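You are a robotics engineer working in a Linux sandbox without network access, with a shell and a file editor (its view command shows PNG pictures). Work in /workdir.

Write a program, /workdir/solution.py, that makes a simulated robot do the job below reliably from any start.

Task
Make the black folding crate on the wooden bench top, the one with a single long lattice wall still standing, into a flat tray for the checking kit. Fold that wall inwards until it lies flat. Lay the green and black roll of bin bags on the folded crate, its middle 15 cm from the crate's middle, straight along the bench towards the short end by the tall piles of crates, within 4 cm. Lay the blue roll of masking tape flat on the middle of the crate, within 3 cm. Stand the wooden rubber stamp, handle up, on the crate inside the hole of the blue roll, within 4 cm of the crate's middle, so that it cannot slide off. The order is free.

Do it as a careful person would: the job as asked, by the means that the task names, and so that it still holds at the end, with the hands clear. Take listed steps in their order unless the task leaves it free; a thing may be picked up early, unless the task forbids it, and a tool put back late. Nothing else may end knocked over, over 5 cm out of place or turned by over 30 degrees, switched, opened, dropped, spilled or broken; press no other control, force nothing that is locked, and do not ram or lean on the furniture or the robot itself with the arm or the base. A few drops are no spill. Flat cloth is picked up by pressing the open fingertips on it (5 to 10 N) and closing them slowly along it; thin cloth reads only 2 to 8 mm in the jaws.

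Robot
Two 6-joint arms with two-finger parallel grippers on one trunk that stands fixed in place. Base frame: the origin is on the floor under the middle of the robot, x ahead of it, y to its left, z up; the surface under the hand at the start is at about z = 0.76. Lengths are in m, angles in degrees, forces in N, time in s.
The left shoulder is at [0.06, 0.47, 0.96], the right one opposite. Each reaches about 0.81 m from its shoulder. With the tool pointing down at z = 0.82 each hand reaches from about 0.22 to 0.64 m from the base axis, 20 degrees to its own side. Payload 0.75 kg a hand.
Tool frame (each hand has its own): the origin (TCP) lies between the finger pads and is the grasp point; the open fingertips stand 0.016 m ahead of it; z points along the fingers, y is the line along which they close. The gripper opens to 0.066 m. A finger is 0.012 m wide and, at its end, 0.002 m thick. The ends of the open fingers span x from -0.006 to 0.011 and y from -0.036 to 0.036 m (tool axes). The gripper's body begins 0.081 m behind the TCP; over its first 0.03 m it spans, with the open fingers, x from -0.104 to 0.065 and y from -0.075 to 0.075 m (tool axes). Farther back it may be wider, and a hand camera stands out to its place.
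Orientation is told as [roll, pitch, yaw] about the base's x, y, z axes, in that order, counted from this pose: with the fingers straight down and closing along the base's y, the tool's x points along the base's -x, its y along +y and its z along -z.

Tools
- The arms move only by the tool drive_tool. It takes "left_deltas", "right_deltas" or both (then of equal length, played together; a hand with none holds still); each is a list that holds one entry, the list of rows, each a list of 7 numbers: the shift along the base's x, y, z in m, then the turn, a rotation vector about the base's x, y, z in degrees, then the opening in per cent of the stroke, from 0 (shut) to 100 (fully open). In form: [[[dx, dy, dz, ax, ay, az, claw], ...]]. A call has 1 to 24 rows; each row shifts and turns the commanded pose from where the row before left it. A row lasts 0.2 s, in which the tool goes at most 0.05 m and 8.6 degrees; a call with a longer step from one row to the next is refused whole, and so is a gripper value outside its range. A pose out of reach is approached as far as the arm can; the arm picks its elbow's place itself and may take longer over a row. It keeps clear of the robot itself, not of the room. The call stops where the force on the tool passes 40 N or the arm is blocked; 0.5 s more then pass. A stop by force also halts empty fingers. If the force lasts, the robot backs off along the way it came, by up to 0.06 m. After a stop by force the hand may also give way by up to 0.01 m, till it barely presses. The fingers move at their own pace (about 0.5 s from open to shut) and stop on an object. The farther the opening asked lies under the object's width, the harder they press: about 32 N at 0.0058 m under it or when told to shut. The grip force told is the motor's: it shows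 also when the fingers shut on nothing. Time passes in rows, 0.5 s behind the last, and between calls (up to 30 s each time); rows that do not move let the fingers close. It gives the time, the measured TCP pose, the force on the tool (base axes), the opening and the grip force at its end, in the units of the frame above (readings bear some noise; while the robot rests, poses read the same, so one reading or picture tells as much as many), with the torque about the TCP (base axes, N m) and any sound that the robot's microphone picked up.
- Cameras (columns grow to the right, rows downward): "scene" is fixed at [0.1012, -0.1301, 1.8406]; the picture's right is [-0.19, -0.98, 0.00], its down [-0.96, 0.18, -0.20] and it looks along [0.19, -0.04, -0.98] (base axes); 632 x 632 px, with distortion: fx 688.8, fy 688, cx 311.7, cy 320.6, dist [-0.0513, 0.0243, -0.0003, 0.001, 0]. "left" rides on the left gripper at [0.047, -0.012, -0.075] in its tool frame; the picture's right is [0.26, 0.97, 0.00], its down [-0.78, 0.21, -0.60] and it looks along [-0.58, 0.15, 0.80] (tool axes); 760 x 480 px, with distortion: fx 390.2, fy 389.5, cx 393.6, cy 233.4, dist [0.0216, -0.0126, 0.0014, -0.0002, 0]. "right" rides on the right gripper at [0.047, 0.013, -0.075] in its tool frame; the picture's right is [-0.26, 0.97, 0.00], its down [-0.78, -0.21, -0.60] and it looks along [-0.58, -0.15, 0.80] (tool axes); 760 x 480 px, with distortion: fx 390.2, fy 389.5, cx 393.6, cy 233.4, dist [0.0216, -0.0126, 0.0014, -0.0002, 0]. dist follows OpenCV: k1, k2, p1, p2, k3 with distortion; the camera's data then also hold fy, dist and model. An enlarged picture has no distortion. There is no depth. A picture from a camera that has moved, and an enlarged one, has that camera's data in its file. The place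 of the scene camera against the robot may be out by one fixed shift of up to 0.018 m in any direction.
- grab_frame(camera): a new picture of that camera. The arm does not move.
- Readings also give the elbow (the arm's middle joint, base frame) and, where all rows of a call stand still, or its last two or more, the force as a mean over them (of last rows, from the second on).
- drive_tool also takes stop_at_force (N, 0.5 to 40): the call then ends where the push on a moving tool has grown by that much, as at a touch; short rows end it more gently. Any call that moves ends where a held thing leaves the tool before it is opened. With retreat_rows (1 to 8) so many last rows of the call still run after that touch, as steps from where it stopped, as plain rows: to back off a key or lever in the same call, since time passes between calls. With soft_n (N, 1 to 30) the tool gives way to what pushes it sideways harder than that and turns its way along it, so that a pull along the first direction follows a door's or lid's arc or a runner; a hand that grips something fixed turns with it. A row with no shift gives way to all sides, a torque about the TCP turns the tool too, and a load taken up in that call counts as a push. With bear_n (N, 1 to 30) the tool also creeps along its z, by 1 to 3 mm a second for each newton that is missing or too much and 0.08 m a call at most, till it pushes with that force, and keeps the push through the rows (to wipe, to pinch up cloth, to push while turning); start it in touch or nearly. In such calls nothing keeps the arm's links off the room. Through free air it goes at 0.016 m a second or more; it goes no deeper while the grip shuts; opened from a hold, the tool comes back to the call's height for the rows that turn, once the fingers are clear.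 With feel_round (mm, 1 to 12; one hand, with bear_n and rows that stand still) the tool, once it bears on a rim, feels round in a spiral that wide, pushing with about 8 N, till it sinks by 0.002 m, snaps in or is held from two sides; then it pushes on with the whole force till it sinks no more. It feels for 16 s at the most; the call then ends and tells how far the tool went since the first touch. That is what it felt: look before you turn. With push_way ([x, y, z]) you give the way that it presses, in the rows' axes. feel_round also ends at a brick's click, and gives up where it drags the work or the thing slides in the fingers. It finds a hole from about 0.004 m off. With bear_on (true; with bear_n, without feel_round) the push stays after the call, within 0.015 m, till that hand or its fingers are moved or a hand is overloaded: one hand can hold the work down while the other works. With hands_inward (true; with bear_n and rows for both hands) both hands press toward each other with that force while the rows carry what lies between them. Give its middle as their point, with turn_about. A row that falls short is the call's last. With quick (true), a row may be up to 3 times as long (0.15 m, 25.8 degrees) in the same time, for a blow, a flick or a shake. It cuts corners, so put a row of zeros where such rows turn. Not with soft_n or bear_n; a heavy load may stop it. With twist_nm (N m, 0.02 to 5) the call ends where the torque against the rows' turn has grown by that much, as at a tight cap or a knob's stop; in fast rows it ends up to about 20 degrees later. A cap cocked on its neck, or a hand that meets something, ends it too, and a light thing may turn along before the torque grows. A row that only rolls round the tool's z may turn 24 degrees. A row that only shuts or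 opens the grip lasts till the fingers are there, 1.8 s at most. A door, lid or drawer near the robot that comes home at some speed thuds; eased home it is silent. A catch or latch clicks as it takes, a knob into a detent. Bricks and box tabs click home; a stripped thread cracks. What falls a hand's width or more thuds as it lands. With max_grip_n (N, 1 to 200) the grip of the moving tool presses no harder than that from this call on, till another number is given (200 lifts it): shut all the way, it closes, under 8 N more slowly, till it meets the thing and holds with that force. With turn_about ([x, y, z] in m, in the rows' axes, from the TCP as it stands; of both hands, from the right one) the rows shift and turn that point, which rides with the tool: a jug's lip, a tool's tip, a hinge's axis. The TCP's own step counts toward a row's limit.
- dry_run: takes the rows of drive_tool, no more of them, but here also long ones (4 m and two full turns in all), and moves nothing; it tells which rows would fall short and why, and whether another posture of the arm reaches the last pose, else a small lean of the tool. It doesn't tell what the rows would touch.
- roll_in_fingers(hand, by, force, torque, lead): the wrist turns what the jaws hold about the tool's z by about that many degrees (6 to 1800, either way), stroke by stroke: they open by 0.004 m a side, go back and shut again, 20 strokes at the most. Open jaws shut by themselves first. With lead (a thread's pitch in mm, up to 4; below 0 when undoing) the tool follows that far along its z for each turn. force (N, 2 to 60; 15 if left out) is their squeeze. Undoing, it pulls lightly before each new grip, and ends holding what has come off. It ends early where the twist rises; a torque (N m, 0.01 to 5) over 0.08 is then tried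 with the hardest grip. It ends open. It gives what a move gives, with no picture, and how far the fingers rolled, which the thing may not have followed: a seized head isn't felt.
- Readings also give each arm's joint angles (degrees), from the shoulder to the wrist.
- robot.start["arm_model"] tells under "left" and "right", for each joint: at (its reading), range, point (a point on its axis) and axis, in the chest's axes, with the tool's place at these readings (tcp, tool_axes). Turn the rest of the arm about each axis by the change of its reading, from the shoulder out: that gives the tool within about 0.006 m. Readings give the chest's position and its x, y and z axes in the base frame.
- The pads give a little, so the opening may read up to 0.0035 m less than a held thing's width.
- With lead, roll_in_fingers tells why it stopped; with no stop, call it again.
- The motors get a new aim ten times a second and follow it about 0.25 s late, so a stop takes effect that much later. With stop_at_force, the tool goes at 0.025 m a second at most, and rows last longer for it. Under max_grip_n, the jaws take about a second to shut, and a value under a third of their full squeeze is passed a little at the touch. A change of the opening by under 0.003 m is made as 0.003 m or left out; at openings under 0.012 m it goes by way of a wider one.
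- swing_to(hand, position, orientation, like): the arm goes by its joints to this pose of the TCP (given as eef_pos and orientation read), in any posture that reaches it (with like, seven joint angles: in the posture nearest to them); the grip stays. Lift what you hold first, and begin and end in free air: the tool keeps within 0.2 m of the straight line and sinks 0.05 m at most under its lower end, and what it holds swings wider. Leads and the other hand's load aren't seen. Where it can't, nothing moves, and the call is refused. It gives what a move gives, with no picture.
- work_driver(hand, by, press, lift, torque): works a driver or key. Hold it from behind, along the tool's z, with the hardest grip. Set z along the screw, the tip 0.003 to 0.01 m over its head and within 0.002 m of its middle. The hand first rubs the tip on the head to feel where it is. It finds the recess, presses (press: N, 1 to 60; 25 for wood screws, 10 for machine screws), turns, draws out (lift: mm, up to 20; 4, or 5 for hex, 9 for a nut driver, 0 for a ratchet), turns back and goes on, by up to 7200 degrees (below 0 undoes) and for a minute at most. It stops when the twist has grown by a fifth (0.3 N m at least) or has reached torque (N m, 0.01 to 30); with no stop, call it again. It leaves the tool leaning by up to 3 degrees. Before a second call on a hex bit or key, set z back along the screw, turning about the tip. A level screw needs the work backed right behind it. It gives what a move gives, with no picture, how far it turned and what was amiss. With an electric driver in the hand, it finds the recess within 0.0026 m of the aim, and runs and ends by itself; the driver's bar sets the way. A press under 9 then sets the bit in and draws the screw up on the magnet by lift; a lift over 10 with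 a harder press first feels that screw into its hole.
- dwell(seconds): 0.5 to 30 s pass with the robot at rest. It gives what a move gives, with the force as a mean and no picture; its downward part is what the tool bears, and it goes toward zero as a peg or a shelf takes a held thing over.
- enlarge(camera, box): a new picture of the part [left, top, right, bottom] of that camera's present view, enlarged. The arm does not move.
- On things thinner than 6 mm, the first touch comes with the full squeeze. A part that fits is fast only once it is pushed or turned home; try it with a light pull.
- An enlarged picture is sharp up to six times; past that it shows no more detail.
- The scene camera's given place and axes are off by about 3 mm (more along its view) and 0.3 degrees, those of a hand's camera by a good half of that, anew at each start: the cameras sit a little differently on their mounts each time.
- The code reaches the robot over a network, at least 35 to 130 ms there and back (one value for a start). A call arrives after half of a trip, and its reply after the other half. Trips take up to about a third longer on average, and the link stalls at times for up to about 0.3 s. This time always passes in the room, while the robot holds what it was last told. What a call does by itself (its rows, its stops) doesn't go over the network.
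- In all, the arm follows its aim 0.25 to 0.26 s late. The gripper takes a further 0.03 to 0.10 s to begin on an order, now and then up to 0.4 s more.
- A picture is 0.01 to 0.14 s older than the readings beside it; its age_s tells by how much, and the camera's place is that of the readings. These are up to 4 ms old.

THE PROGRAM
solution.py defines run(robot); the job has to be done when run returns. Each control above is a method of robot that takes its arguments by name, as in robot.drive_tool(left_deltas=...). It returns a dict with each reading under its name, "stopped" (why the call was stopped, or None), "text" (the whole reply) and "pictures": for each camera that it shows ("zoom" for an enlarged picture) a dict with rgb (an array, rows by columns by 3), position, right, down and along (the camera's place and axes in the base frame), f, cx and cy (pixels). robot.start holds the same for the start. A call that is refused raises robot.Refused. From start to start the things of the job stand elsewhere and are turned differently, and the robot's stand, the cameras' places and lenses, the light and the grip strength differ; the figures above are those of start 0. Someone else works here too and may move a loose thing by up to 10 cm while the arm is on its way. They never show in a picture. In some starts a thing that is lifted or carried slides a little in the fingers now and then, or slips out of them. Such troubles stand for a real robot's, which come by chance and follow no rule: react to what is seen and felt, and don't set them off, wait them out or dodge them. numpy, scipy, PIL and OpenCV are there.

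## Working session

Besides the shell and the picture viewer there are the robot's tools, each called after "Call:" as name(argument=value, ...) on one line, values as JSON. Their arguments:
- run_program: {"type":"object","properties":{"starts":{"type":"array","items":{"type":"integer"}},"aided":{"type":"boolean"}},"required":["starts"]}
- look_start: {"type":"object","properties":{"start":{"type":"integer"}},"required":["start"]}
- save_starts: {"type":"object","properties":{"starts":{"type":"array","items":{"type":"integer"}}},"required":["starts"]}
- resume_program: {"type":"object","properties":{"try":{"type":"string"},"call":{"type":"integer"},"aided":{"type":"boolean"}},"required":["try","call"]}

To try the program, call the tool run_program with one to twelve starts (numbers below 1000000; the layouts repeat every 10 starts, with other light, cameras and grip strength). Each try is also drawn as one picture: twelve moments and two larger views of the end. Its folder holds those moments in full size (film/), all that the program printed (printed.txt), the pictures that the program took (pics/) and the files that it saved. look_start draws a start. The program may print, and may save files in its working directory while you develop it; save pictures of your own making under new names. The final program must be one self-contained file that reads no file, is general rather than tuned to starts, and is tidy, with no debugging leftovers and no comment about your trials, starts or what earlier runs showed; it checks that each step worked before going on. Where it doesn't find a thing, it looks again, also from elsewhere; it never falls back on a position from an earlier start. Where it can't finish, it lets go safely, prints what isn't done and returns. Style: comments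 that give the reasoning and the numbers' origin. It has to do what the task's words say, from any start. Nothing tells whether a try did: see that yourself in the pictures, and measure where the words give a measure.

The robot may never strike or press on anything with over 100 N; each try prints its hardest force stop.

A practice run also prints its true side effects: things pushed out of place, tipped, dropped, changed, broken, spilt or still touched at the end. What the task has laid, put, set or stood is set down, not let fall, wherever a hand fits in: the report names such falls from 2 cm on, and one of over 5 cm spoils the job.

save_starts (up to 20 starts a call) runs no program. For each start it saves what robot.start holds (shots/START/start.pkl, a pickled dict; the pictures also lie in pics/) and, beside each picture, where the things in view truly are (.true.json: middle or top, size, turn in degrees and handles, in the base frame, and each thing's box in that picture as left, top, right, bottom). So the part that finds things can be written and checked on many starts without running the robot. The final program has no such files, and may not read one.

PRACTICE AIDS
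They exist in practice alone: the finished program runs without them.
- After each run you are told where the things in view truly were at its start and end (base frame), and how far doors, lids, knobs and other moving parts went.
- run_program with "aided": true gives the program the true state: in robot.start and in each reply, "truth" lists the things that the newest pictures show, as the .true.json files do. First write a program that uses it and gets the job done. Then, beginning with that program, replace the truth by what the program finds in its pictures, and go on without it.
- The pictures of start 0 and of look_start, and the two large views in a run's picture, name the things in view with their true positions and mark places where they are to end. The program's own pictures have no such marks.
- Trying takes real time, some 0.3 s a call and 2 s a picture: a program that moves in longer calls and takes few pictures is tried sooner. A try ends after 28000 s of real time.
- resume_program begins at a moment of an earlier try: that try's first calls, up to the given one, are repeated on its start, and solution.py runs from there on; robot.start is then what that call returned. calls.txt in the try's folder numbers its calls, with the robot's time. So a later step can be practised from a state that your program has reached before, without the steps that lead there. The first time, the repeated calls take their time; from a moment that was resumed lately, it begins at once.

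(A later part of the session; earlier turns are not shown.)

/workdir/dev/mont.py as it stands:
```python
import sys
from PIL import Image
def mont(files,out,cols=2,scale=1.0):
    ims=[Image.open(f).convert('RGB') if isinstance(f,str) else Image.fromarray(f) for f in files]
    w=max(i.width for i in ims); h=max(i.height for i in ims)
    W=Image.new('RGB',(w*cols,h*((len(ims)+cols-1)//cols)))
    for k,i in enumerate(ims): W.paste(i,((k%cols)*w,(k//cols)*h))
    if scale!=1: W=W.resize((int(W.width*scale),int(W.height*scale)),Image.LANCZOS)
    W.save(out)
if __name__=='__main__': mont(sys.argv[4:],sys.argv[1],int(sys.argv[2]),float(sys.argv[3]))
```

Call:
run_program(starts=[100,101,102,103,104,105,106,107,108,109])

```text
start 100: the program ran to its end; ended at 244 s after 162 calls; force stops 0; side effects: none; picture: runs/021_start100/film.png
truly, at the start (base frame, m): side flap middle [0.247, -0.145, 0.858], turned to 90.0 degrees (shut 0.0, open 90.0); roll of bin bags middle [0.552, -0.326, 0.829], turned 0.0 degrees; folding crate middle [0.432, -0.145, 0.782], turned -90.0 degrees; masking tape middle [0.537, 0.005, 0.814], turned -90.0 degrees; rubber stamp middle [0.552, -0.145, 0.841], turned -90.0 degrees; release bar middle [0.432, -0.003, 0.779], slid to -0.0 (shut 0.0, open 0.007); end flap middle [0.432, 0.058, 0.777], turned to -0.0 degrees (shut 0.0, open 90.0); side flap middle [0.537, -0.145, 0.794], turned to -0.0 degrees (shut 0.0, open 90.0); red tape scrap middle [0.562, 0.222, 0.765], its own corners [[0.589, 0.25, 0.774], [0.526, 0.204, 0.76], [0.535, 0.191, 0.76], [0.596, 0.243, 0.761]], 97% lying open; release bar middle [0.432, -0.287, 0.779], slid to -0.0 (shut 0.0, open 0.007); end flap middle [0.432, -0.348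, 0.777], turned to -0.0 degrees (shut 0.0, open 90.0); clamshell lid middle [0.78, 0.111, 1.026], turned to 180.0 degrees (shut 0.0, open 180.0); clamshell lid middle [0.78, 0.111, 1.031], turned to 180.0 degrees (shut 0.0, open 180.0); clamshell lid middle [0.78, 0.111, 1.02], turned to 180.0 degrees (shut 0.0, open 180.0); clamshell lid middle [0.78, 0.111, 1.037], turned to 180.0 degrees (shut 0.0, open 180.0); clamshell lid middle [0.78, 0.111, 1.043], turned to 180.0 degrees (shut 0.0, open 180.0)
truly, at the end (base frame, m): side flap middle [0.331, -0.144, 0.794], turned to -0.0 degrees (shut 0.0, open 90.0); roll of bin bags middle [0.45, -0.288, 0.829], turned 0.0 degrees; folding crate middle [0.436, -0.144, 0.782], turned -90.0 degrees; masking tape middle [0.444, -0.139, 0.814], turned -111.0 degrees; rubber stamp middle [0.443, -0.142, 0.807], turned -86.0 degrees; end flap middle [0.436, -0.347, 0.777], turned to -0.0 degrees (shut 0.0, open 90.0)
truly, parts that move: side flap turns from 0 (shut) to 90 (open) degrees: 90 at the start, 90 to 90 on the way, 90 at the end; release bar slides from 0 (shut) to 7 (open) mm: -0 at the start, -0 to -0 on the way, -0 at the end; end flap turns from 0 (shut) to 90 (open) degrees: -0 at the start, -0 to -0 on the way, -0 at the end; side flap turns from 0 (shut) to 90 (open) degrees: -0 at the start, -0 to -0 on the way, -0 at the end; end flap turns from 0 (shut) to 90 (open) degrees: -0 at the start, -0 to -0 on the way, -0 at the end; clamshell lid turns from 0 (shut) to 180 (open) degrees: 180 at the start, 180 to 180 on the way, 180 at the end; clamshell lid turns from 0 (shut) to 180 (open) degrees: 180 at the start, 180 to 180 on the way, 180 at the end; clamshell lid turns from 0 (shut) to 180 (open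) degrees: 180 at the start, 180 to 180 on the way, 180 at the end
The wall lies flat and the kit is in place.

start 101: the program ran to its end; ended at 233 s after 168 calls; force stops 0; side effects: none; picture: runs/021_start101/film.png
truly, at the start (base frame, m): side flap middle [0.239, -0.164, 0.858], turned to 90.0 degrees (shut 0.0, open 90.0); roll of bin bags middle [0.544, -0.345, 0.829], turned 0.0 degrees; folding crate middle [0.424, -0.164, 0.782], turned -90.0 degrees; masking tape middle [0.529, -0.014, 0.814], turned -90.0 degrees; rubber stamp middle [0.544, -0.164, 0.841], turned -90.0 degrees; release bar middle [0.424, -0.022, 0.779], slid to -0.0 (shut 0.0, open 0.007); end flap middle [0.424, 0.039, 0.777], turned to -0.0 degrees (shut 0.0, open 90.0); end flap middle [0.424, -0.367, 0.777], turned to -0.0 degrees (shut 0.0, open 90.0); release bar middle [0.424, -0.306, 0.779], slid to -0.0 (shut 0.0, open 0.007); side flap middle [0.529, -0.164, 0.794], turned to -0.0 degrees (shut 0.0, open 90.0); red tape scrap middle [0.562, 0.172, 0.765], its own corners [[0.589, 0.2, 0.774], [0.526, 0.154, 0.76], [0.535, 0.141, 0.76], [0.596, 0.193, 0.761]], 97% lying open
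truly, at the end (base frame, m): side flap middle [0.319, -0.164, 0.794], turned to -0.0 degrees (shut 0.0, open 90.0); roll of bin bags middle [0.428, -0.32, 0.829], turned 0.0 degrees; folding crate middle [0.424, -0.164, 0.782], turned -90.0 degrees; masking tape middle [0.422, -0.163, 0.814], turned -98.0 degrees; rubber stamp middle [0.425, -0.161, 0.807], turned -86.0 degrees; marker pen middle [0.4, 0.5, 0.769], turned 0.0 degrees; scrap tub middle [0.35, 0.815, 0.825], turned -88.0 degrees; end flap middle [0.424, -0.367, 0.777], turned to -0.0 degrees (shut 0.0, open 90.0)
truly, parts that move: side flap turns from 0 (shut) to 90 (open) degrees: 90 at the start, -0 to 90 on the way, -0 at the end; release bar slides from 0 (shut) to 7 (open) mm: -0 at the start, -0 to -0 on the way, -0 at the end; end flap turns from 0 (shut) to 90 (open) degrees: -0 at the start, -0 to -0 on the way, -0 at the end; end flap turns from 0 (shut) to 90 (open) degrees: -0 at the start, -0 to -0 on the way, -0 at the end; side flap turns from 0 (shut) to 90 (open) degrees: -0 at the start, -0 to -0 on the way, -0 at the end; side flap turns from 0 (shut) to 90 (open) degrees: 90 at the start, -0 to 90 on the way, -0 at the end; end flap turns from 0 (shut) to 90 (open) degrees: -0 at the start, -0 to -0 on the way, -0 at the end; labelled clamshell lid turns from 0 (shut) to 180 (open) degrees: 180.6 at the start, 180.6 to 180.6 on the way, 180.6 at the end
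The wall lies flat and the kit is in place.

start 102: the program ran to its end; ended at 915 s after 447 calls; force stops 0; side effects: stamp tipped; picture: runs/021_start102/film.png
truly, at the start (base frame, m): side flap middle [0.206, -0.18, 0.858], turned to 90.0 degrees (shut 0.0, open 90.0); roll of bin bags middle [0.511, -0.361, 0.829], turned 0.0 degrees; folding crate middle [0.391, -0.18, 0.782], turned -90.0 degrees; masking tape middle [0.496, -0.03, 0.814], turned -90.0 degrees; rubber stamp middle [0.511, -0.18, 0.841], turned -90.0 degrees; release bar middle [0.391, -0.038, 0.779], slid to -0.0 (shut 0.0, open 0.007); end flap middle [0.391, 0.023, 0.777], turned to -0.0 degrees (shut 0.0, open 90.0); release bar middle [0.392, -0.322, 0.779], slid to -0.0 (shut 0.0, open 0.007); end flap middle [0.392, -0.384, 0.777], turned to -0.0 degrees (shut 0.0, open 90.0); side flap middle [0.496, -0.18, 0.794], turned to -0.0 degrees (shut 0.0, open 90.0); red tape scrap middle [0.512, 0.172, 0.765], its own corners [[0.539, 0.2, 0.774], [0.476, 0.154, 0.76], [0.485, 0.141, 0.76], [0.546, 0.193, 0.761]], 97% lying open; clamshell lid middle [0.73, 0.06, 1.026], turned to 180.0 degrees (shut 0.0, open 180.0); clamshell lid middle [0.73, 0.06, 1.031], turned to 180.0 degrees (shut 0.0, open 180.0); clamshell lid middle [0.73, 0.06, 1.02], turned to 180.0 degrees (shut 0.0, open 180.0); clamshell lid middle [0.73, 0.06, 1.037], turned to 180.0 degrees (shut 0.0, open 180.0); clamshell lid middle [0.73, 0.06, 1.043], turned to 180.0 degrees (shut 0.0, open 180.0)
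truly, at the end (base frame, m): side flap middle [0.286, -0.179, 0.794], turned to -0.0 degrees (shut 0.0, open 90.0); roll of bin bags middle [0.397, -0.331, 0.829], turned 0.0 degrees; folding crate middle [0.391, -0.179, 0.782], turned -90.0 degrees; masking tape middle [0.273, -0.15, 0.814], turned -93.0 degrees; rubber stamp middle [0.388, -0.106, 0.791], turned 93.0 degrees; side flap middle [0.496, -0.179, 0.794], turned to -0.0 degrees (shut 0.0, open 90.0); release bar middle [0.391, -0.037, 0.779], slid to -0.0 (shut 0.0, open 0.007); end flap middle [0.391, 0.024, 0.777], turned to -0.0 degrees (shut 0.0, open 90.0); end flap middle [0.391, -0.383, 0.777], turned to -0.0 degrees (shut 0.0, open 90.0); vegetable label middle [0.719, -0.25, 0.897], turned 100.0 degrees; vegetable label middle [0.718, -0.252, 0.891], turned 94.0 degrees; vegetable label middle [0.719, -0.258, 0.915], turned 93.0 degrees; labelled clamshell lid middle [0.722, -0.27, 0.923], turned to 180.6 degrees (shut 0.0, open 180.0); labelled clamshell lid middle [0.722, -0.27, 0.917], turned to 180.6 degrees (shut 0.0, open 180.0); labelled clamshell lid middle [0.722, -0.27, 0.911], turned to 180.6 degrees (shut 0.0, open 180.0); labelled clamshell lid middle [0.722, -0.27, 0.905], turned to 180.6 degrees (shut 0.0, open 180.0)
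truly, parts that move: side flap turns from 0 (shut) to 90 (open) degrees: 90 at the start, 69.6 to 90 on the way, 69.7 at the end; release bar slides from 0 (shut) to 7 (open) mm: -0 at the start, -0 to -0 on the way, -0 at the end; end flap turns from 0 (shut) to 90 (open) degrees: -0 at the start, -0 to -0 on the way, -0 at the end; end flap turns from 0 (shut) to 90 (open) degrees: -0 at the start, -0 to -0 on the way, -0 at the end; side flap turns from 0 (shut) to 90 (open) degrees: -0 at the start, -0 to -0 on the way, -0 at the end; clamshell lid turns from 0 (shut) to 180 (open) degrees: 180 at the start, 180 to 180 on the way, 180 at the end; clamshell lid turns from 0 (shut) to 180 (open) degrees: 180 at the start, 180 to 180 on the way, 180 at the end; clamshell lid turns from 0 (shut) to 180 (open) degrees: 180 at the start, 180 to 180 on the way, 180 at the end
The masking tape is not where it was.
The left hand stays 0.027 m from its aim.
No thing can be taken where it lies.
No thing can be taken where it lies.
No thing can be taken where it lies.
No thing can be taken where it lies.
No thing can be taken where it lies.
No thing can be taken where it lies.
No thing can be taken where it lies.
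No thing can be taken where it lies.
No thing can be taken where it lies.
No thing can be taken where it lies.
No thing can be taken where it lies.
Not done: placing the rubber stamp, placing the masking tape

start 103: the program ran to its end; ended at 226 s after 165 calls; force stops 0; side effects: none; picture: runs/021_start103/film.png
truly, at the start (base frame, m): side flap middle [0.255, -0.152, 0.858], turned to 90.0 degrees (shut 0.0, open 90.0); roll of bin bags middle [0.56, -0.333, 0.829], turned 0.0 degrees; folding crate middle [0.44, -0.152, 0.782], turned -90.0 degrees; masking tape middle [0.545, -0.002, 0.814], turned -90.0 degrees; rubber stamp middle [0.56, -0.152, 0.841], turned -90.0 degrees; release bar middle [0.44, -0.01, 0.779], slid to -0.0 (shut 0.0, open 0.007); end flap middle [0.44, 0.052, 0.777], turned to -0.0 degrees (shut 0.0, open 90.0); end flap middle [0.44, -0.355, 0.777], turned to -0.0 degrees (shut 0.0, open 90.0); release bar middle [0.44, -0.294, 0.779], slid to -0.0 (shut 0.0, open 0.007); side flap middle [0.545, -0.152, 0.794], turned to -0.0 degrees (shut 0.0, open 90.0); red tape scrap middle [0.562, 0.172, 0.764], its own corners [[0.59, 0.2, 0.775], [0.526, 0.154, 0.76], [0.535, 0.141, 0.76], [0.596, 0.193, 0.762]], 95% lying open
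truly, at the end (base frame, m): side flap middle [0.337, -0.152, 0.794], turned to -0.0 degrees (shut 0.0, open 90.0); roll of bin bags middle [0.451, -0.3, 0.829], turned 1.0 degrees; folding crate middle [0.442, -0.152, 0.782], turned -90.0 degrees; masking tape middle [0.444, -0.15, 0.814], turned -97.0 degrees; rubber stamp middle [0.441, -0.151, 0.807], turned -91.0 degrees; marker pen middle [0.4, 0.5, 0.769], turned 0.0 degrees; end flap middle [0.442, -0.355, 0.777], turned to -0.0 degrees (shut 0.0, open 90.0)
truly, parts that move: side flap turns from 0 (shut) to 90 (open) degrees: 90 at the start, 90 to 90 on the way, 90 at the end; release bar slides from 0 (shut) to 7 (open) mm: -0 at the start, -0 to -0 on the way, -0 at the end; end flap turns from 0 (shut) to 90 (open) degrees: -0 at the start, -0 to -0 on the way, -0 at the end; end flap turns from 0 (shut) to 90 (open) degrees: -0 at the start, -0 to -0 on the way, -0 at the end; side flap turns from 0 (shut) to 90 (open) degrees: -0 at the start, -0 to -0 on the way, -0 at the end; side flap turns from 0 (shut) to 90 (open) degrees: 90 at the start, -0 to 90 on the way, -0 at the end; end flap turns from 0 (shut) to 90 (open) degrees: -0 at the start, -0 to -0 on the way, -0 at the end; labelled clamshell lid turns from 0 (shut) to 180 (open) degrees: 180.6 at the start, 180.6 to 180.6 on the way, 180.6 at the end
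The wall lies flat and the kit is in place.

start 104: the program ran to its end; ended at 234 s after 168 calls; force stops 0; side effects: none; picture: runs/021_start104/film.png
truly, at the start (base frame, m): side flap middle [0.255, -0.139, 0.858], turned to 90.0 degrees (shut 0.0, open 90.0); roll of bin bags middle [0.56, -0.32, 0.829], turned 0.0 degrees; folding crate middle [0.44, -0.139, 0.782], turned -90.0 degrees; masking tape middle [0.545, 0.011, 0.815], turned -90.0 degrees; rubber stamp middle [0.56, -0.139, 0.841], turned -90.0 degrees; release bar middle [0.44, 0.003, 0.78], slid to -0.0 (shut 0.0, open 0.007); end flap middle [0.44, 0.064, 0.777], turned to -0.0 degrees (shut 0.0, open 90.0); release bar middle [0.44, -0.281, 0.78], slid to -0.0 (shut 0.0, open 0.007); end flap middle [0.44, -0.343, 0.777], turned to -0.0 degrees (shut 0.0, open 90.0); side flap middle [0.545, -0.139, 0.794], turned to -0.0 degrees (shut 0.0, open 90.0); red tape scrap middle [0.561, 0.171, 0.766], its own corners [[0.587, 0.199, 0.781], [0.526, 0.154, 0.76], [0.535, 0.141, 0.76], [0.594, 0.194, 0.767]], 90% lying open
truly, at the end (base frame, m): side flap middle [0.337, -0.138, 0.794], turned to -0.0 degrees (shut 0.0, open 90.0); roll of bin bags middle [0.449, -0.285, 0.829], turned 0.0 degrees; folding crate middle [0.442, -0.138, 0.782], turned -90.0 degrees; masking tape middle [0.448, -0.135, 0.815], turned -114.0 degrees; rubber stamp middle [0.445, -0.136, 0.807], turned -91.0 degrees; marker pen middle [0.4, 0.5, 0.769], turned 0.0 degrees; end flap middle [0.442, -0.342, 0.777], turned to -0.0 degrees (shut 0.0, open 90.0)
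truly, parts that move: side flap turns from 0 (shut) to 90 (open) degrees: 90 at the start, 90 to 90 on the way, 90 at the end; release bar slides from 0 (shut) to 7 (open) mm: -0 at the start, -0 to -0 on the way, -0 at the end; end flap turns from 0 (shut) to 90 (open) degrees: -0 at the start, -0 to -0 on the way, -0 at the end; end flap turns from 0 (shut) to 90 (open) degrees: -0 at the start, -0 to -0 on the way, -0 at the end; side flap turns from 0 (shut) to 90 (open) degrees: -0 at the start, -0 to -0 on the way, -0 at the end; side flap turns from 0 (shut) to 90 (open) degrees: 90 at the start, -0 to 90 on the way, -0 at the end; end flap turns from 0 (shut) to 90 (open) degrees: -0 at the start, -0 to -0 on the way, -0 at the end; labelled clamshell lid turns from 0 (shut) to 180 (open) degrees: 180.6 at the start, 180.6 to 180.6 on the way, 180.6 at the end
The wall lies flat and the kit is in place.

start 105: the program ran to its end; ended at 380 s after 245 calls; force stops 0; side effects: none; picture: runs/021_start105/film.png
truly, at the start (base frame, m): side flap middle [0.2, -0.1, 0.858], turned to 90.0 degrees (shut 0.0, open 90.0); roll of bin bags middle [0.505, -0.281, 0.829], turned 0.0 degrees; folding crate middle [0.385, -0.1, 0.782], turned -90.0 degrees; masking tape middle [0.49, 0.05, 0.814], turned -90.0 degrees; rubber stamp middle [0.505, -0.1, 0.841], turned -90.0 degrees; release bar middle [0.385, 0.042, 0.779], slid to -0.0 (shut 0.0, open 0.007); end flap middle [0.385, 0.104, 0.777], turned to -0.0 degrees (shut 0.0, open 90.0); end flap middle [0.385, -0.303, 0.777], turned to -0.0 degrees (shut 0.0, open 90.0); release bar middle [0.385, -0.242, 0.779], slid to -0.0 (shut 0.0, open 0.007); side flap middle [0.49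, -0.1, 0.794], turned to -0.0 degrees (shut 0.0, open 90.0); red tape scrap middle [0.512, 0.221, 0.764], its own corners [[0.54, 0.249, 0.775], [0.476, 0.204, 0.76], [0.485, 0.191, 0.76], [0.546, 0.242, 0.762]], 96% lying open; clamshell lid middle [0.73, 0.111, 1.026], turned to 180.0 degrees (shut 0.0, open 180.0); clamshell lid middle [0.73, 0.111, 1.031], turned to 180.0 degrees (shut 0.0, open 180.0); clamshell lid middle [0.73, 0.111, 1.02], turned to 180.0 degrees (shut 0.0, open 180.0); clamshell lid middle [0.73, 0.111, 1.037], turned to 180.0 degrees (shut 0.0, open 180.0); clamshell lid middle [0.73, 0.111, 1.043], turned to 180.0 degrees (shut 0.0, open 180.0)
truly, at the end (base frame, m): side flap middle [0.282, -0.1, 0.794], turned to -0.0 degrees (shut 0.0, open 90.0); roll of bin bags middle [0.398, -0.245, 0.829], turned -1.0 degrees; folding crate middle [0.387, -0.1, 0.782], turned -90.0 degrees; masking tape middle [0.385, -0.099, 0.814], turned -107.0 degrees; rubber stamp middle [0.386, -0.098, 0.807], turned -87.0 degrees; marker pen middle [0.35, 0.55, 0.769], turned 0.0 degrees; end flap middle [0.387, -0.303, 0.777], turned to -0.0 degrees (shut 0.0, open 90.0)
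truly, parts that move: side flap turns from 0 (shut) to 90 (open) degrees: 90 at the start, 90 to 90 on the way, 90 at the end; release bar slides from 0 (shut) to 7 (open) mm: -0 at the start, -0 to -0 on the way, -0 at the end; end flap turns from 0 (shut) to 90 (open) degrees: -0 at the start, -0 to -0 on the way, -0 at the end; end flap turns from 0 (shut) to 90 (open) degrees: -0 at the start, -0 to -0 on the way, -0 at the end; side flap turns from 0 (shut) to 90 (open) degrees: -0 at the start, -0 to -0 on the way, -0 at the end; clamshell lid turns from 0 (shut) to 180 (open) degrees: 180 at the start, 180 to 180 on the way, 180 at the end; clamshell lid turns from 0 (shut) to 180 (open) degrees: 180 at the start, 180 to 180 on the way, 180 at the end; clamshell lid turns from 0 (shut) to 180 (open) degrees: 180 at the start, 180 to 180 on the way, 180 at the end
The roll of bin bags is not where it was.
The masking tape is not where it was.
The right hand stopped in row 2 (right hand): the held thing left the tool; the commanded pose is now the measured one.
The wall lies flat and the kit is in place.

start 106: the program ran to its end; ended at 241 s after 156 calls; force stops 0; side effects: none; picture: runs/021_start106/film.png
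truly, at the start (base frame, m): side flap middle [0.209, -0.167, 0.858], turned to 90.0 degrees (shut 0.0, open 90.0); roll of bin bags middle [0.515, -0.346, 0.829], turned 0.0 degrees; folding crate middle [0.394, -0.166, 0.782], turned -90.0 degrees; masking tape middle [0.498, -0.015, 0.814], turned -90.0 degrees; rubber stamp middle [0.514, -0.165, 0.841], turned -90.0 degrees; release bar middle [0.393, -0.024, 0.779], slid to -0.0 (shut 0.0, open 0.007); end flap middle [0.393, 0.038, 0.777], turned to -0.0 degrees (shut 0.0, open 90.0); side flap middle [0.499, -0.165, 0.794], turned to -0.0 degrees (shut 0.0, open 90.0); release bar middle [0.395, -0.308, 0.779], slid to -0.0 (shut 0.0, open 0.007); end flap middle [0.396, -0.369, 0.777], turned to -0.0 degrees (shut 0.0, open 90.0); red tape scrap middle [0.512, 0.222, 0.765], its own corners [[0.539, 0.25, 0.774], [0.476, 0.204, 0.76], [0.485, 0.191, 0.76], [0.546, 0.243, 0.761]], 97% lying open
truly, at the end (base frame, m): side flap middle [0.29, -0.166, 0.794], turned to -0.0 degrees (shut 0.0, open 90.0); roll of bin bags middle [0.4, -0.316, 0.829], turned 1.0 degrees; folding crate middle [0.395, -0.166, 0.782], turned -90.0 degrees; masking tape middle [0.394, -0.167, 0.814], turned -103.0 degrees; rubber stamp middle [0.394, -0.164, 0.807], turned -88.0 degrees; marker pen middle [0.35, 0.55, 0.769], turned 0.0 degrees; end flap middle [0.397, -0.369, 0.777], turned to -0.0 degrees (shut 0.0, open 90.0); release bar middle [0.396, -0.308, 0.779], slid to -0.0 (shut 0.0, open 0.007); spent backing paper middle [0.525, 0.379, 0.772], its own corners [[0.491, 0.487, 0.76], [0.461, 0.36, 0.801], [0.538, 0.348, 0.805], [0.569, 0.49, 0.761]], 52% lying open
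truly, parts that move: side flap turns from 0 (shut) to 90 (open) degrees: 90 at the start, 90 to 90 on the way, 90 at the end; release bar slides from 0 (shut) to 7 (open) mm: -0 at the start, -0 to -0 on the way, -0 at the end; end flap turns from 0 (shut) to 90 (open) degrees: -0 at the start, -0 to -0 on the way, -0 at the end; side flap turns from 0 (shut) to 90 (open) degrees: -0 at the start, -0 to -0 on the way, -0 at the end; end flap turns from 0 (shut) to 90 (open) degrees: -0 at the start, -0 to -0 on the way, -0 at the end; side flap turns from 0 (shut) to 90 (open) degrees: 90 at the start, -0 to 90 on the way, -0 at the end; end flap turns from 0 (shut) to 90 (open) degrees: -0 at the start, -0 to -0 on the way, -0 at the end; labelled clamshell lid turns from 0 (shut) to 180 (open) degrees: 180.6 at the start, 180.6 to 180.6 on the way, 180.6 at the end
The wall lies flat and the kit is in place.

start 107: the program ran to its end; ended at 239 s after 165 calls; force stops 0; side effects: none; picture: runs/021_start107/film.png
truly, at the start (base frame, m): side flap middle [0.241, -0.127, 0.858], turned to 90.0 degrees (shut 0.0, open 90.0); roll of bin bags middle [0.546, -0.308, 0.829], turned 0.0 degrees; folding crate middle [0.426, -0.127, 0.782], turned -90.0 degrees; masking tape middle [0.531, 0.023, 0.814], turned -90.0 degrees; rubber stamp middle [0.546, -0.127, 0.841], turned -90.0 degrees; release bar middle [0.426, 0.015, 0.779], slid to -0.0 (shut 0.0, open 0.007); end flap middle [0.426, 0.076, 0.777], turned to -0.0 degrees (shut 0.0, open 90.0); side flap middle [0.531, -0.127, 0.794], turned to -0.0 degrees (shut 0.0, open 90.0); release bar middle [0.426, -0.269, 0.779], slid to -0.0 (shut 0.0, open 0.007); end flap middle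 [0.426, -0.33, 0.777], turned to -0.0 degrees (shut 0.0, open 90.0); red tape scrap middle [0.562, 0.222, 0.765], its own corners [[0.589, 0.25, 0.774], [0.526, 0.204, 0.76], [0.535, 0.191, 0.76], [0.596, 0.243, 0.761]], 97% lying open
truly, at the end (base frame, m): side flap middle [0.324, -0.125, 0.794], turned to -0.0 degrees (shut 0.0, open 90.0); roll of bin bags middle [0.437, -0.272, 0.829], turned 0.0 degrees; folding crate middle [0.429, -0.125, 0.782], turned -90.0 degrees; masking tape middle [0.429, -0.126, 0.814], turned -100.0 degrees; rubber stamp middle [0.43, -0.124, 0.807], turned -87.0 degrees; marker pen middle [0.4, 0.55, 0.769], turned 0.0 degrees; scrap tub middle [0.35, 0.865, 0.825], turned -88.0 degrees; end flap middle [0.429, -0.328, 0.777], turned to -0.0 degrees (shut 0.0, open 90.0)
truly, parts that move: side flap turns from 0 (shut) to 90 (open) degrees: 90 at the start, 90 to 90 on the way, 90 at the end; release bar slides from 0 (shut) to 7 (open) mm: -0 at the start, -0 to -0 on the way, -0 at the end; end flap turns from 0 (shut) to 90 (open) degrees: -0 at the start, -0 to -0 on the way, -0 at the end; side flap turns from 0 (shut) to 90 (open) degrees: -0 at the start, -0 to -0 on the way, -0 at the end; end flap turns from 0 (shut) to 90 (open) degrees: -0 at the start, -0 to -0 on the way, -0 at the end; side flap turns from 0 (shut) to 90 (open) degrees: 90 at the start, -0 to 90 on the way, -0 at the end; end flap turns from 0 (shut) to 90 (open) degrees: -0 at the start, -0 to -0 on the way, -0 at the end; labelled clamshell lid turns from 0 (shut) to 180 (open) degrees: 180.6 at the start, 180.6 to 180.6 on the way, 180.6 at the end
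The wall lies flat and the kit is in place.

start 108: the program ran to its end; ended at 235 s after 168 calls; force stops 0; side effects: none; picture: runs/021_start108/film.png
truly, at the start (base frame, m): side flap middle [0.244, -0.148, 0.858], turned to 90.0 degrees (shut 0.0, open 90.0); roll of bin bags middle [0.549, -0.329, 0.829], turned 0.0 degrees; folding crate middle [0.429, -0.148, 0.782], turned -90.0 degrees; masking tape middle [0.534, 0.002, 0.814], turned -90.0 degrees; rubber stamp middle [0.549, -0.148, 0.841], turned -90.0 degrees; end flap middle [0.429, -0.351, 0.777], turned to -0.0 degrees (shut 0.0, open 90.0); release bar middle [0.429, -0.29, 0.779], slid to -0.0 (shut 0.0, open 0.007); release bar middle [0.429, -0.006, 0.779], slid to -0.0 (shut 0.0, open 0.007); end flap middle [0.429, 0.055, 0.777], turned to -0.0 degrees (shut 0.0, open 90.0); side flap middle [0.534, -0.148, 0.794], turned to -0.0 degrees (shut 0.0, open 90.0)
truly, at the end (base frame, m): side flap middle [0.324, -0.149, 0.794], turned to -0.0 degrees (shut 0.0, open 90.0); roll of bin bags middle [0.436, -0.301, 0.829], turned -1.0 degrees; folding crate middle [0.429, -0.149, 0.782], turned -90.0 degrees; masking tape middle [0.425, -0.148, 0.814], turned -91.0 degrees; rubber stamp middle [0.429, -0.145, 0.807], turned -88.0 degrees; marker pen middle [0.4, 0.55, 0.769], turned 0.0 degrees; scrap tub middle [0.35, 0.865, 0.825], turned -88.0 degrees; end flap middle [0.429, -0.352, 0.777], turned to -0.0 degrees (shut 0.0, open 90.0); release bar middle [0.429, -0.291, 0.779], slid to -0.0 (shut 0.0, open 0.007)
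truly, parts that move: side flap turns from 0 (shut) to 90 (open) degrees: 90 at the start, 90 to 90 on the way, 90 at the end; end flap turns from 0 (shut) to 90 (open) degrees: -0 at the start, -0 to -0 on the way, -0 at the end; release bar slides from 0 (shut) to 7 (open) mm: -0 at the start, -0 to -0 on the way, -0 at the end; end flap turns from 0 (shut) to 90 (open) degrees: -0 at the start, -0 to -0 on the way, -0 at the end; side flap turns from 0 (shut) to 90 (open) degrees: -0 at the start, -0 to -0 on the way, -0 at the end; side flap turns from 0 (shut) to 90 (open) degrees: 90 at the start, -0 to 90 on the way, -0 at the end; end flap turns from 0 (shut) to 90 (open) degrees: -0 at the start, -0 to -0 on the way, -0 at the end; labelled clamshell lid turns from 0 (shut) to 180 (open) degrees: 180.6 at the start, 180.6 to 180.6 on the way, 180.6 at the end
The wall lies flat and the kit is in place.

start 109: the program ran to its end; ended at 221 s after 157 calls; force stops 0; side effects: none; picture: runs/021_start109/film.png
truly, at the start (base frame, m): side flap middle [0.254, -0.153, 0.858], turned to 90.0 degrees (shut 0.0, open 90.0); roll of bin bags middle [0.559, -0.334, 0.829], turned 0.0 degrees; folding crate middle [0.439, -0.153, 0.782], turned -90.0 degrees; masking tape middle [0.544, -0.003, 0.814], turned -90.0 degrees; rubber stamp middle [0.559, -0.153, 0.841], turned -90.0 degrees; release bar middle [0.439, -0.011, 0.779], slid to -0.0 (shut 0.0, open 0.007); end flap middle [0.439, 0.051, 0.777], turned to -0.0 degrees (shut 0.0, open 90.0); release bar middle [0.439, -0.295, 0.779], slid to -0.0 (shut 0.0, open 0.007); end flap middle [0.439, -0.356, 0.777], turned to -0.0 degrees (shut 0.0, open 90.0); side flap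 middle [0.544, -0.153, 0.794], turned to -0.0 degrees (shut 0.0, open 90.0); red tape scrap middle [0.562, 0.172, 0.764], its own corners [[0.59, 0.2, 0.775], [0.526, 0.154, 0.76], [0.535, 0.141, 0.76], [0.596, 0.193, 0.762]], 95% lying open; labelled clamshell lid middle [0.772, -0.27, 0.923], turned to 180.6 degrees (shut 0.0, open 180.0); vegetable label middle [0.769, -0.258, 0.915], turned 93.0 degrees; labelled clamshell lid middle [0.772, -0.27, 0.917], turned to 180.6 degrees (shut 0.0, open 180.0); labelled clamshell lid middle [0.772, -0.27, 0.911], turned to 180.6 degrees (shut 0.0, open 180.0)
truly, at the end (base frame, m): side flap middle [0.335, -0.152, 0.794], turned to -0.0 degrees (shut 0.0, open 90.0); roll of bin bags middle [0.444, -0.302, 0.829], turned 0.0 degrees; folding crate middle [0.44, -0.152, 0.782], turned -90.0 degrees; masking tape middle [0.434, -0.15, 0.814], turned -105.0 degrees; rubber stamp middle [0.437, -0.149, 0.807], turned -86.0 degrees; marker pen middle [0.4, 0.5, 0.769], turned 0.0 degrees; end flap middle [0.44, -0.356, 0.777], turned to -0.0 degrees (shut 0.0, open 90.0); release bar middle [0.44, -0.294, 0.779], slid to -0.0 (shut 0.0, open 0.007)
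truly, parts that move: side flap turns from 0 (shut) to 90 (open) degrees: 90 at the start, 89.7 to 90 on the way, 89.7 at the end; release bar slides from 0 (shut) to 7 (open) mm: -0 at the start, -0 to -0 on the way, -0 at the end; end flap turns from 0 (shut) to 90 (open) degrees: -0 at the start, -0 to -0 on the way, -0 at the end; end flap turns from 0 (shut) to 90 (open) degrees: -0 at the start, -0 to -0 on the way, -0 at the end; side flap turns from 0 (shut) to 90 (open) degrees: -0 at the start, -0 to -0 on the way, -0 at the end; labelled clamshell lid turns from 0 (shut) to 180 (open) degrees: 180.6 at the start, 180.6 to 180.6 on the way, 180.6 at the end; labelled clamshell lid turns from 0 (shut) to 180 (open) degrees: 180.6 at the start, 180.6 to 180.6 on the way, 180.6 at the end; labelled clamshell lid turns from 0 (shut) to 180 (open) degrees: 180.6 at the start, 180.6 to 180.6 on the way, 180.6 at the end
The wall lies flat and the kit is in place.
```

View /workdir/runs/021_start102/film.png

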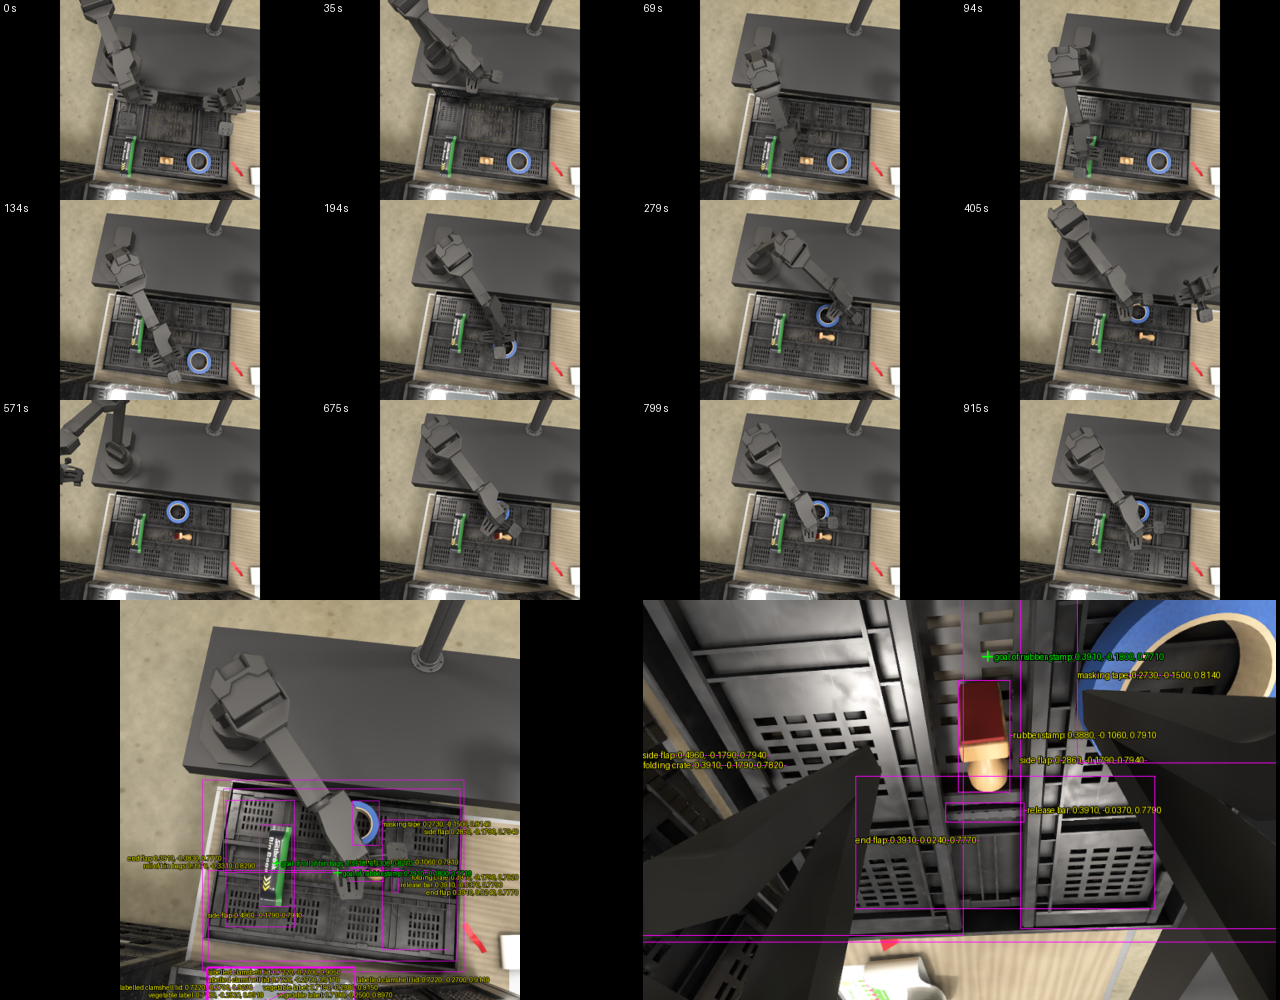

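```bash
cd /workdir
cp solution.py dev/solution_021.py; ls runs/021_start102 runs/021_start102/film; ls runs/021_start102/pics | wc -l; ls runs/021_start102/pics | grep png | tr '\n' ' '; head -c 1500 runs/021_start102/calls.txt; cat dev/hook.py
```

```text
runs/021_start102:
calls.txt
film
film.png
pics
printed.txt
solution.py

runs/021_start102/film:
00_0s.png
01_35s.png
02_69s.png
03_94s.png
04_134s.png
05_194s.png
06_279s.png
07_405s.png
08_571s.png
09_675s.png
10_799s.png
11_915s.png
238
000_left.png 000_right.png 000_scene.png 005_scene.png 006_zoom.png 007_right.png 010_right.png 013_right.png 017_right.png 020_right.png 024_zoom.png 058_zoom.png 062_right.png 064_right.png 069_right.png 071_right.png 076_right.png 079_right.png 082_right.png 096_zoom.png 100_right.png 102_right.png 109_right.png 114_right.png 118_right.png 121_right.png 123_right.png 128_right.png 136_zoom.png 141_right.png 143_right.png 146_right.png 150_right.png 154_right.png 160_right.png 166_right.png 169_right.png 171_right.png 174_right.png 175_zoom.png 192_zoom.png 196_right.png 200_right.png 203_right.png 206_right.png 210_right.png 213_right.png 217_right.png 219_right.png 222_right.png 225_right.png 226_zoom.png 239_zoom.png 243_right.png 247_right.png 250_right.png 253_right.png 261_right.png 264_right.png 269_right.png 270_zoom.png 280_zoom.png 284_right.png 288_right.png 294_zoom.png 297_right.png 298_left.png 301_left.png 304_left.png 307_left.png 309_left.png 316_zoom.png 319_right.png 325_left.png 328_left.png 330_left.png 332_left.png 349_zoom.png 352_right.png 358_zoom.png 361_right.png 366_zoom.png 367_right.png 370_right.png 373_right.png 376_right.png 378_right.png 382_zoom.png 385_right.png 391_zoom.png 394_right.png 398_zoom.png 402_right.png 406_zoom.png 410_right.png 415_zoom.png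 416_right.png 419_right.png 422_right.png 426_right.png 429_right.png 433_zoom.png 436_right.png 442_zoom.png 446_right.png 450_zoom.png 454_right.png 459_zoom.png 463_right.png 468_zoom.png 469_right.png 472_right.png 475_right.png 479_right.png 482_right.png 486_zoom.png 490_right.png 496_zoom.png 500_right.png 1 2.5 s drive_tool
2 7.2 s drive_tool
3 8.0 s drive_tool
4 8.1 s grab_frame
5 8.4 s enlarge
6 11.0 s grab_frame
7 14.9 s drive_tool
8 15.0 s grab_frame
9 17.6 s drive_tool
10 18.5 s drive_tool
11 18.6 s grab_frame
12 20.9 s drive_tool
13 21.8 s drive_tool
14 21.9 s grab_frame
15 24.3 s drive_tool
16 25.1 s drive_tool
17 25.3 s grab_frame
18 28.9 s drive_tool
19 29.7 s drive_tool
20 29.8 s enlarge
21 35.5 s drive_tool
22 36.5 s drive_tool
23 40.0 s drive_tool
24 41.1 s drive_tool
25 42.0 s drive_tool
26 43.2 s drive_tool
27 47.4 s drive_tool
28 48.4 s drive_tool
29 50.8 s drive_tool
30 51.9 s drive_tool
31 52.9 s drive_tool
32 53.9 s drive_tool
33 54.9 s drive_tool
34 56.4 s drive_tool
35 58.0 s drive_tool
36 60.0 s drive_tool
37 61.6 s drive_tool
38 63.5 s drive_tool
39 68.9 s drive_tool
40 73.9 s drive_tool
41 76.9 s drive_tool
42 80.4 s drive_tool
43 81.4 s drive_tool
44 82.2 s drive_tool
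45 82.3 s enlarge
46 89.0 s drive_tool
47 90.0 s drive_tool
48 90.1 s grab_frame
49 91.4 s drive_tool
50 91.5 s grab_frame
51 94.2 s drive_tool
52 95.1 s drive_tool
53 95.9 s drive_tool
54 96.0 s grab_frame
55 97.8 s drive_tool
56 98.0 s grab_frame
57 99.3 s drive_tool
58 100.4 s drive_tool
59 101.2 s drive_tool
60 101.3 s grab_frame
61 103.3 s drive_tool
62 104.2 s drive_tool
63 104.3 s grab_frame
64 106.1 s drive_tool
65 106.2 s grab_frame
66 107.5 s drive_tool
67 108.3 s drive_tool
68 109.2 s drive_tool
69 110.0 s drive_tool
70 110.8 s drive_tool
71 112.2 s drive_tool
72 113.2 s drive_t

# ======================= DEV HOOK
import pickle, time, traceback, functools
np.set_printoptions(precision=1,suppress=True,linewidth=200)
_run=run; G={'n':0,'truth':{},'c0':None}
def log(*a): open('log.txt','a').write(' '.join(map(str,a))+'\n')
def mm(T): return '(%s|%s)'%(' '.join('%.0f'%v for v in T[:3,3]*1000),' '.join('%.0f'%v for v in Rotation.from_matrix(T[:3,:3]).as_rotvec(degrees=True)))
def tr(name):
    t=G['truth'].get(name); c=G['truth'].get('folding crate')
    if not t or not c: return ''
    p=turn(-(c['yaw']+90)*Z)@(np.array(t['centre'])-[*c['centre'][:2],0.76])
    return 'true(%s|yaw %d tilt %d)%s'%(' '.join('%.0f'%v for v in p*1000),t['yaw'],t['tilt'],'' if t['n']==G['n'] else '*')
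class Proxy:
    def __init__(s,r): s._r=r; s.start=r.start; s.Refused=r.Refused; s._see(r.start); s._fill()
    def _fill(s):
        s.start=dict(s.start); p=s.start['pictures']=dict(s.start.get('pictures') or {})
        for c in('scene','left','right'):
            if c not in p: p[c]=s._r.grab_frame(camera=c)['pictures'][c]
    def _see(s,r):
        for t in r.get('truth') or []:
            nm=t['name']
            if nm=='side flap': nm+='N' if t['axis'][1]<0 else 'F'
            G['truth'][nm]=dict(t,n=G['n'])
    def __getattr__(s,name):
        f=getattr(s._r,name)
        def g(**k):
            r=f(**k); G['n']+=1
            if name in('grab_frame','enlarge'):
                s._see(r); j=G['job']
                pickle.dump(dict(pic=list(r['pictures'].values())[0],truth=r.get('truth'),st={k:v for k,v in j.rig.readings.items() if k!='pictures'},crate=j.rig.crate,errors=[a.errors for a in j.arms],things=[t.pose for t in j.space.things]),open('p%03d.pkl'%G['n'],'wb'))
            else:
                h='right' if 'right_deltas' in k else 'left'
                heard=[l for l in r['text'].split('\n') if 'heard' in l]
                if r['stopped'] or heard: log('    #%d'%G['n'],'STOP',r['stopped'],heard)
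                open('moves.txt','a').write('#%d %s n%d %s %s %s F%s w%s\n'%(G['n'],h[0],len(k[h+'_deltas'][0]),{a:b for a,b in k.items() if 'deltas' not in a and a!='turn_about'} or '',np.sum(k[h+'_deltas'][0],0)[:3]*1000,np.array(r[h+'_eef_pos'])*1000,r[h+'_wrist_force'],r[h+'_gripper_width']))
            return r
        return g
def hook(cls,name,after):
    f=getattr(cls,name) if cls else globals()[name]
    @functools.wraps(f)
    def g(*a,**k):
        t0=time.process_time()
        try: r=f(*a,**k)
        except Trouble as e:
            if not getattr(e,'seen',0): log('  #%d TROUBLE in'%G['n'],name,e); e.seen=1
            raise
        if after: after(r,time.process_time()-t0,*a,**k)
        return r
    setattr(cls,name,g) if cls else globals().__setitem__(name,g)
def _survey(r,t,j):
    c=G['truth'].get('folding crate'); G['c0']=G['c0'] or c
    log('#%d t=%.0f survey cpu %.0f crate'%(G['n'],j.rig.readings['time_s'],t),mm(j.rig.crate),'wall_up',j.space.wall_up,'moved',c and (np.array(c['centre'])-G['c0']['centre'])*1000,G['truth'].get('side flapN',{}).get('now'))
    for th in j.space.things: log('   ',th.name,None if th.pose is None else mm(th.pose),'%.2f'%G.get(th.name,-1),tr(th.name),'OK' if j.in_place(th) else '')
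hook(Job,'survey',_survey)
hook(None,'locate',lambda r,t,th,*a:G.__setitem__(th.name,r[0]))
hook(Arm,'sight_slots',lambda r,t,a,s:log('  #%d slots'%G['n'],mm(a.pose @ pose(rotation=DOWN)),[len(x[3]) for x in a.sightings],a.solve_errors()*1000 if a.sightings else '',a.errors[:6],a.errors[6:]*1000))
hook(None,'make_plan',lambda p,t,sp,arms,th,*a,**k:log('  plan cpu %.1f'%t,th.name,p and (p.arm.side,'take',mm(th.pose@p.hold@pose(rotation=DOWN)),'d %.3f'%norm(p.arm.stretch(th.pose@p.hold)),'goal',mm(p.goal),'put',mm(p.goal@p.hold@pose(rotation=DOWN)),'open %.0f %.0f'%(p.opening*1000,p.release*1000),[mm(r) for r in p.route])))
def _fit(r,t,sights,place,spread,*a,**k):
    if spread[0]<0.05 and not (a and spread[4]>1): log('    #%d %s'%(G['n'],'hand' if a else 'ABOVE' if k else 'rest'),mm(r),'%.2f'%sights[0].misfit(r),tr(sights[0].thing.name))
hook(None,'fit',_fit)
for n in('fold','take','carry','set_down','calibrate','next_plan','back_off'): hook(Job,n,lambda r,t,*a,n=n:log('  #%d %s done'%(G['n'],n)) if n in('fold','take','set_down','back_off') else None)
_init=Job.__init__
def _i(s,r): _init(s,r); G['job']=s
Job.__init__=_i
SAB=None
def _sab():
    """drop a held thing at a chosen place: SAB = {key: [(thing index, x, y, z or None, rotvec), ...]}"""
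    _carry=Job.carry
    def carry(j,plan):
        todo=G.get('sab')
        if todo and plan.thing is j.space.things[todo[0][0]]:
            _,x,y,z,r=todo.pop(0); arm,th=plan.arm,plan.thing
            j.look_again(arm,th,0.03); hold=inv(th.pose)@arm.pose; p=th.pose.copy(); p[2,3]=z
            arm.move(p@hold,0.012,0.008); p=pose((x,y,z),turn(r)@p[:3,:3]); arm.move(p@hold,0.012,0.004)
            arm.set_opening(min(th.width+0.024,STROKE)); log('  SABOTAGE',th.name,x,y,z,r); raise Trouble('sabotage')
        return _carry(j,plan)
    Job.carry=carry
_sab()
LEFT=False
_np=Job.next_plan
def _next(j):
    if LEFT and j.in_place(j.stamp) and not G.get('leftdone'):
        p=make_plan(j.space,j.arms[1:],j.tape,j.spots_aside(j.tape),list(j.tape.grips()),0)
        if p and p.arm.sightings: G['leftdone']=1
        if p: return p
    return _np(j)
Job.next_plan=_next
def run(robot):
    if SAB:
        c=[t for t in robot.start['truth'] if t['name']=='folding crate'][0]['centre']
        cs=[(.432,-.145),(.424,-.164),(.393,-.181),(.44,-.152),(.44,-.139),(.385,-.1),(.397,-.167),(.426,-.127),(.429,-.148),(.439,-.153)]
        G['sab']=list(SAB.get(int(np.argmin(norm(np.array(cs)-c[:2],axis=1))),[]))
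    try: _run(Proxy(robot))
    except Exception: log(traceback.format_exc()); raise
```

```bash
cd /workdir/runs/021_start102/pics && python ../../../dev/mont.py /tmp/a.png 4 0.5 096_zoom.png 118_right.png 128_right.png 136_zoom.png 150_right.png 154_right.png 160_right.png 166_right.png 169_right.png 171_right.png 174_right.png 175_zoom.png 192_zoom.png 196_right.png 200_right.png 203_right.png 206_right.png 210_right.png 213_right.png 217_right.png; python -c "
from PIL import Image; print(Image.open('/tmp/a.png').size, Image.open('136_zoom.png').size)"; sed -n 125,215p ../calls.txt | tr '\n' ';' | sed 's/drive_tool/d/g'
```

```text
(1520, 1580) (632, 632)
125 184.4 s d;126 185.4 s d;127 186.2 s d;128 186.4 s grab_frame;129 188.9 s d;130 189.9 s d;131 190.7 s d;132 191.6 s d;133 192.4 s d;134 192.5 s grab_frame;135 193.9 s d;136 195.1 s d;137 195.9 s d;138 196.8 s d;139 196.9 s grab_frame;140 199.2 s d;141 200.0 s d;142 200.1 s grab_frame;143 201.6 s d;144 201.7 s grab_frame;145 203.0 s d;146 204.0 s d;147 204.1 s grab_frame;148 204.5 s enlarge;149 205.6 s d;150 206.4 s d;151 207.2 s d;152 209.2 s d;153 210.4 s d;154 211.4 s d;155 212.3 s d;156 213.2 s d;157 214.0 s d;158 215.2 s d;159 216.3 s d;160 219.3 s d;161 222.9 s d;162 224.0 s d;163 224.1 s enlarge;164 231.7 s d;165 232.8 s d;166 232.9 s grab_frame;167 249.3 s d;168 250.1 s d;169 250.2 s grab_frame;170 251.5 s d;171 252.3 s d;172 252.4 s grab_frame;173 255.1 s d;174 256.1 s d;175 256.2 s grab_frame;176 257.2 s d;177 258.1 s d;178 259.1 s d;179 259.2 s grab_frame;180 260.7 s d;181 261.8 s d;182 261.9 s grab_frame;183 263.8 s d;184 264.6 s d;185 264.8 s grab_frame;186 265.9 s d;187 266.0 s grab_frame;188 268.5 s d;189 269.5 s d;190 269.6 s grab_frame;191 270.8 s d;192 271.6 s d;193 271.7 s grab_frame;194 272.1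 s enlarge;195 273.1 s d;196 274.0 s d;197 274.8 s d;198 276.8 s d;199 277.7 s d;200 279.1 s d;201 280.1 s d;202 283.0 s d;203 287.2 s d;204 288.2 s d;205 289.1 s d;206 289.2 s enlarge;207 298.3 s d;208 299.3 s d;209 299.4 s grab_frame;210 315.4 s d;211 316.3 s d;212 316.4 s grab_frame;213 317.9 s d;214 318.7 s d;215 318.8 s grab_frame;
```

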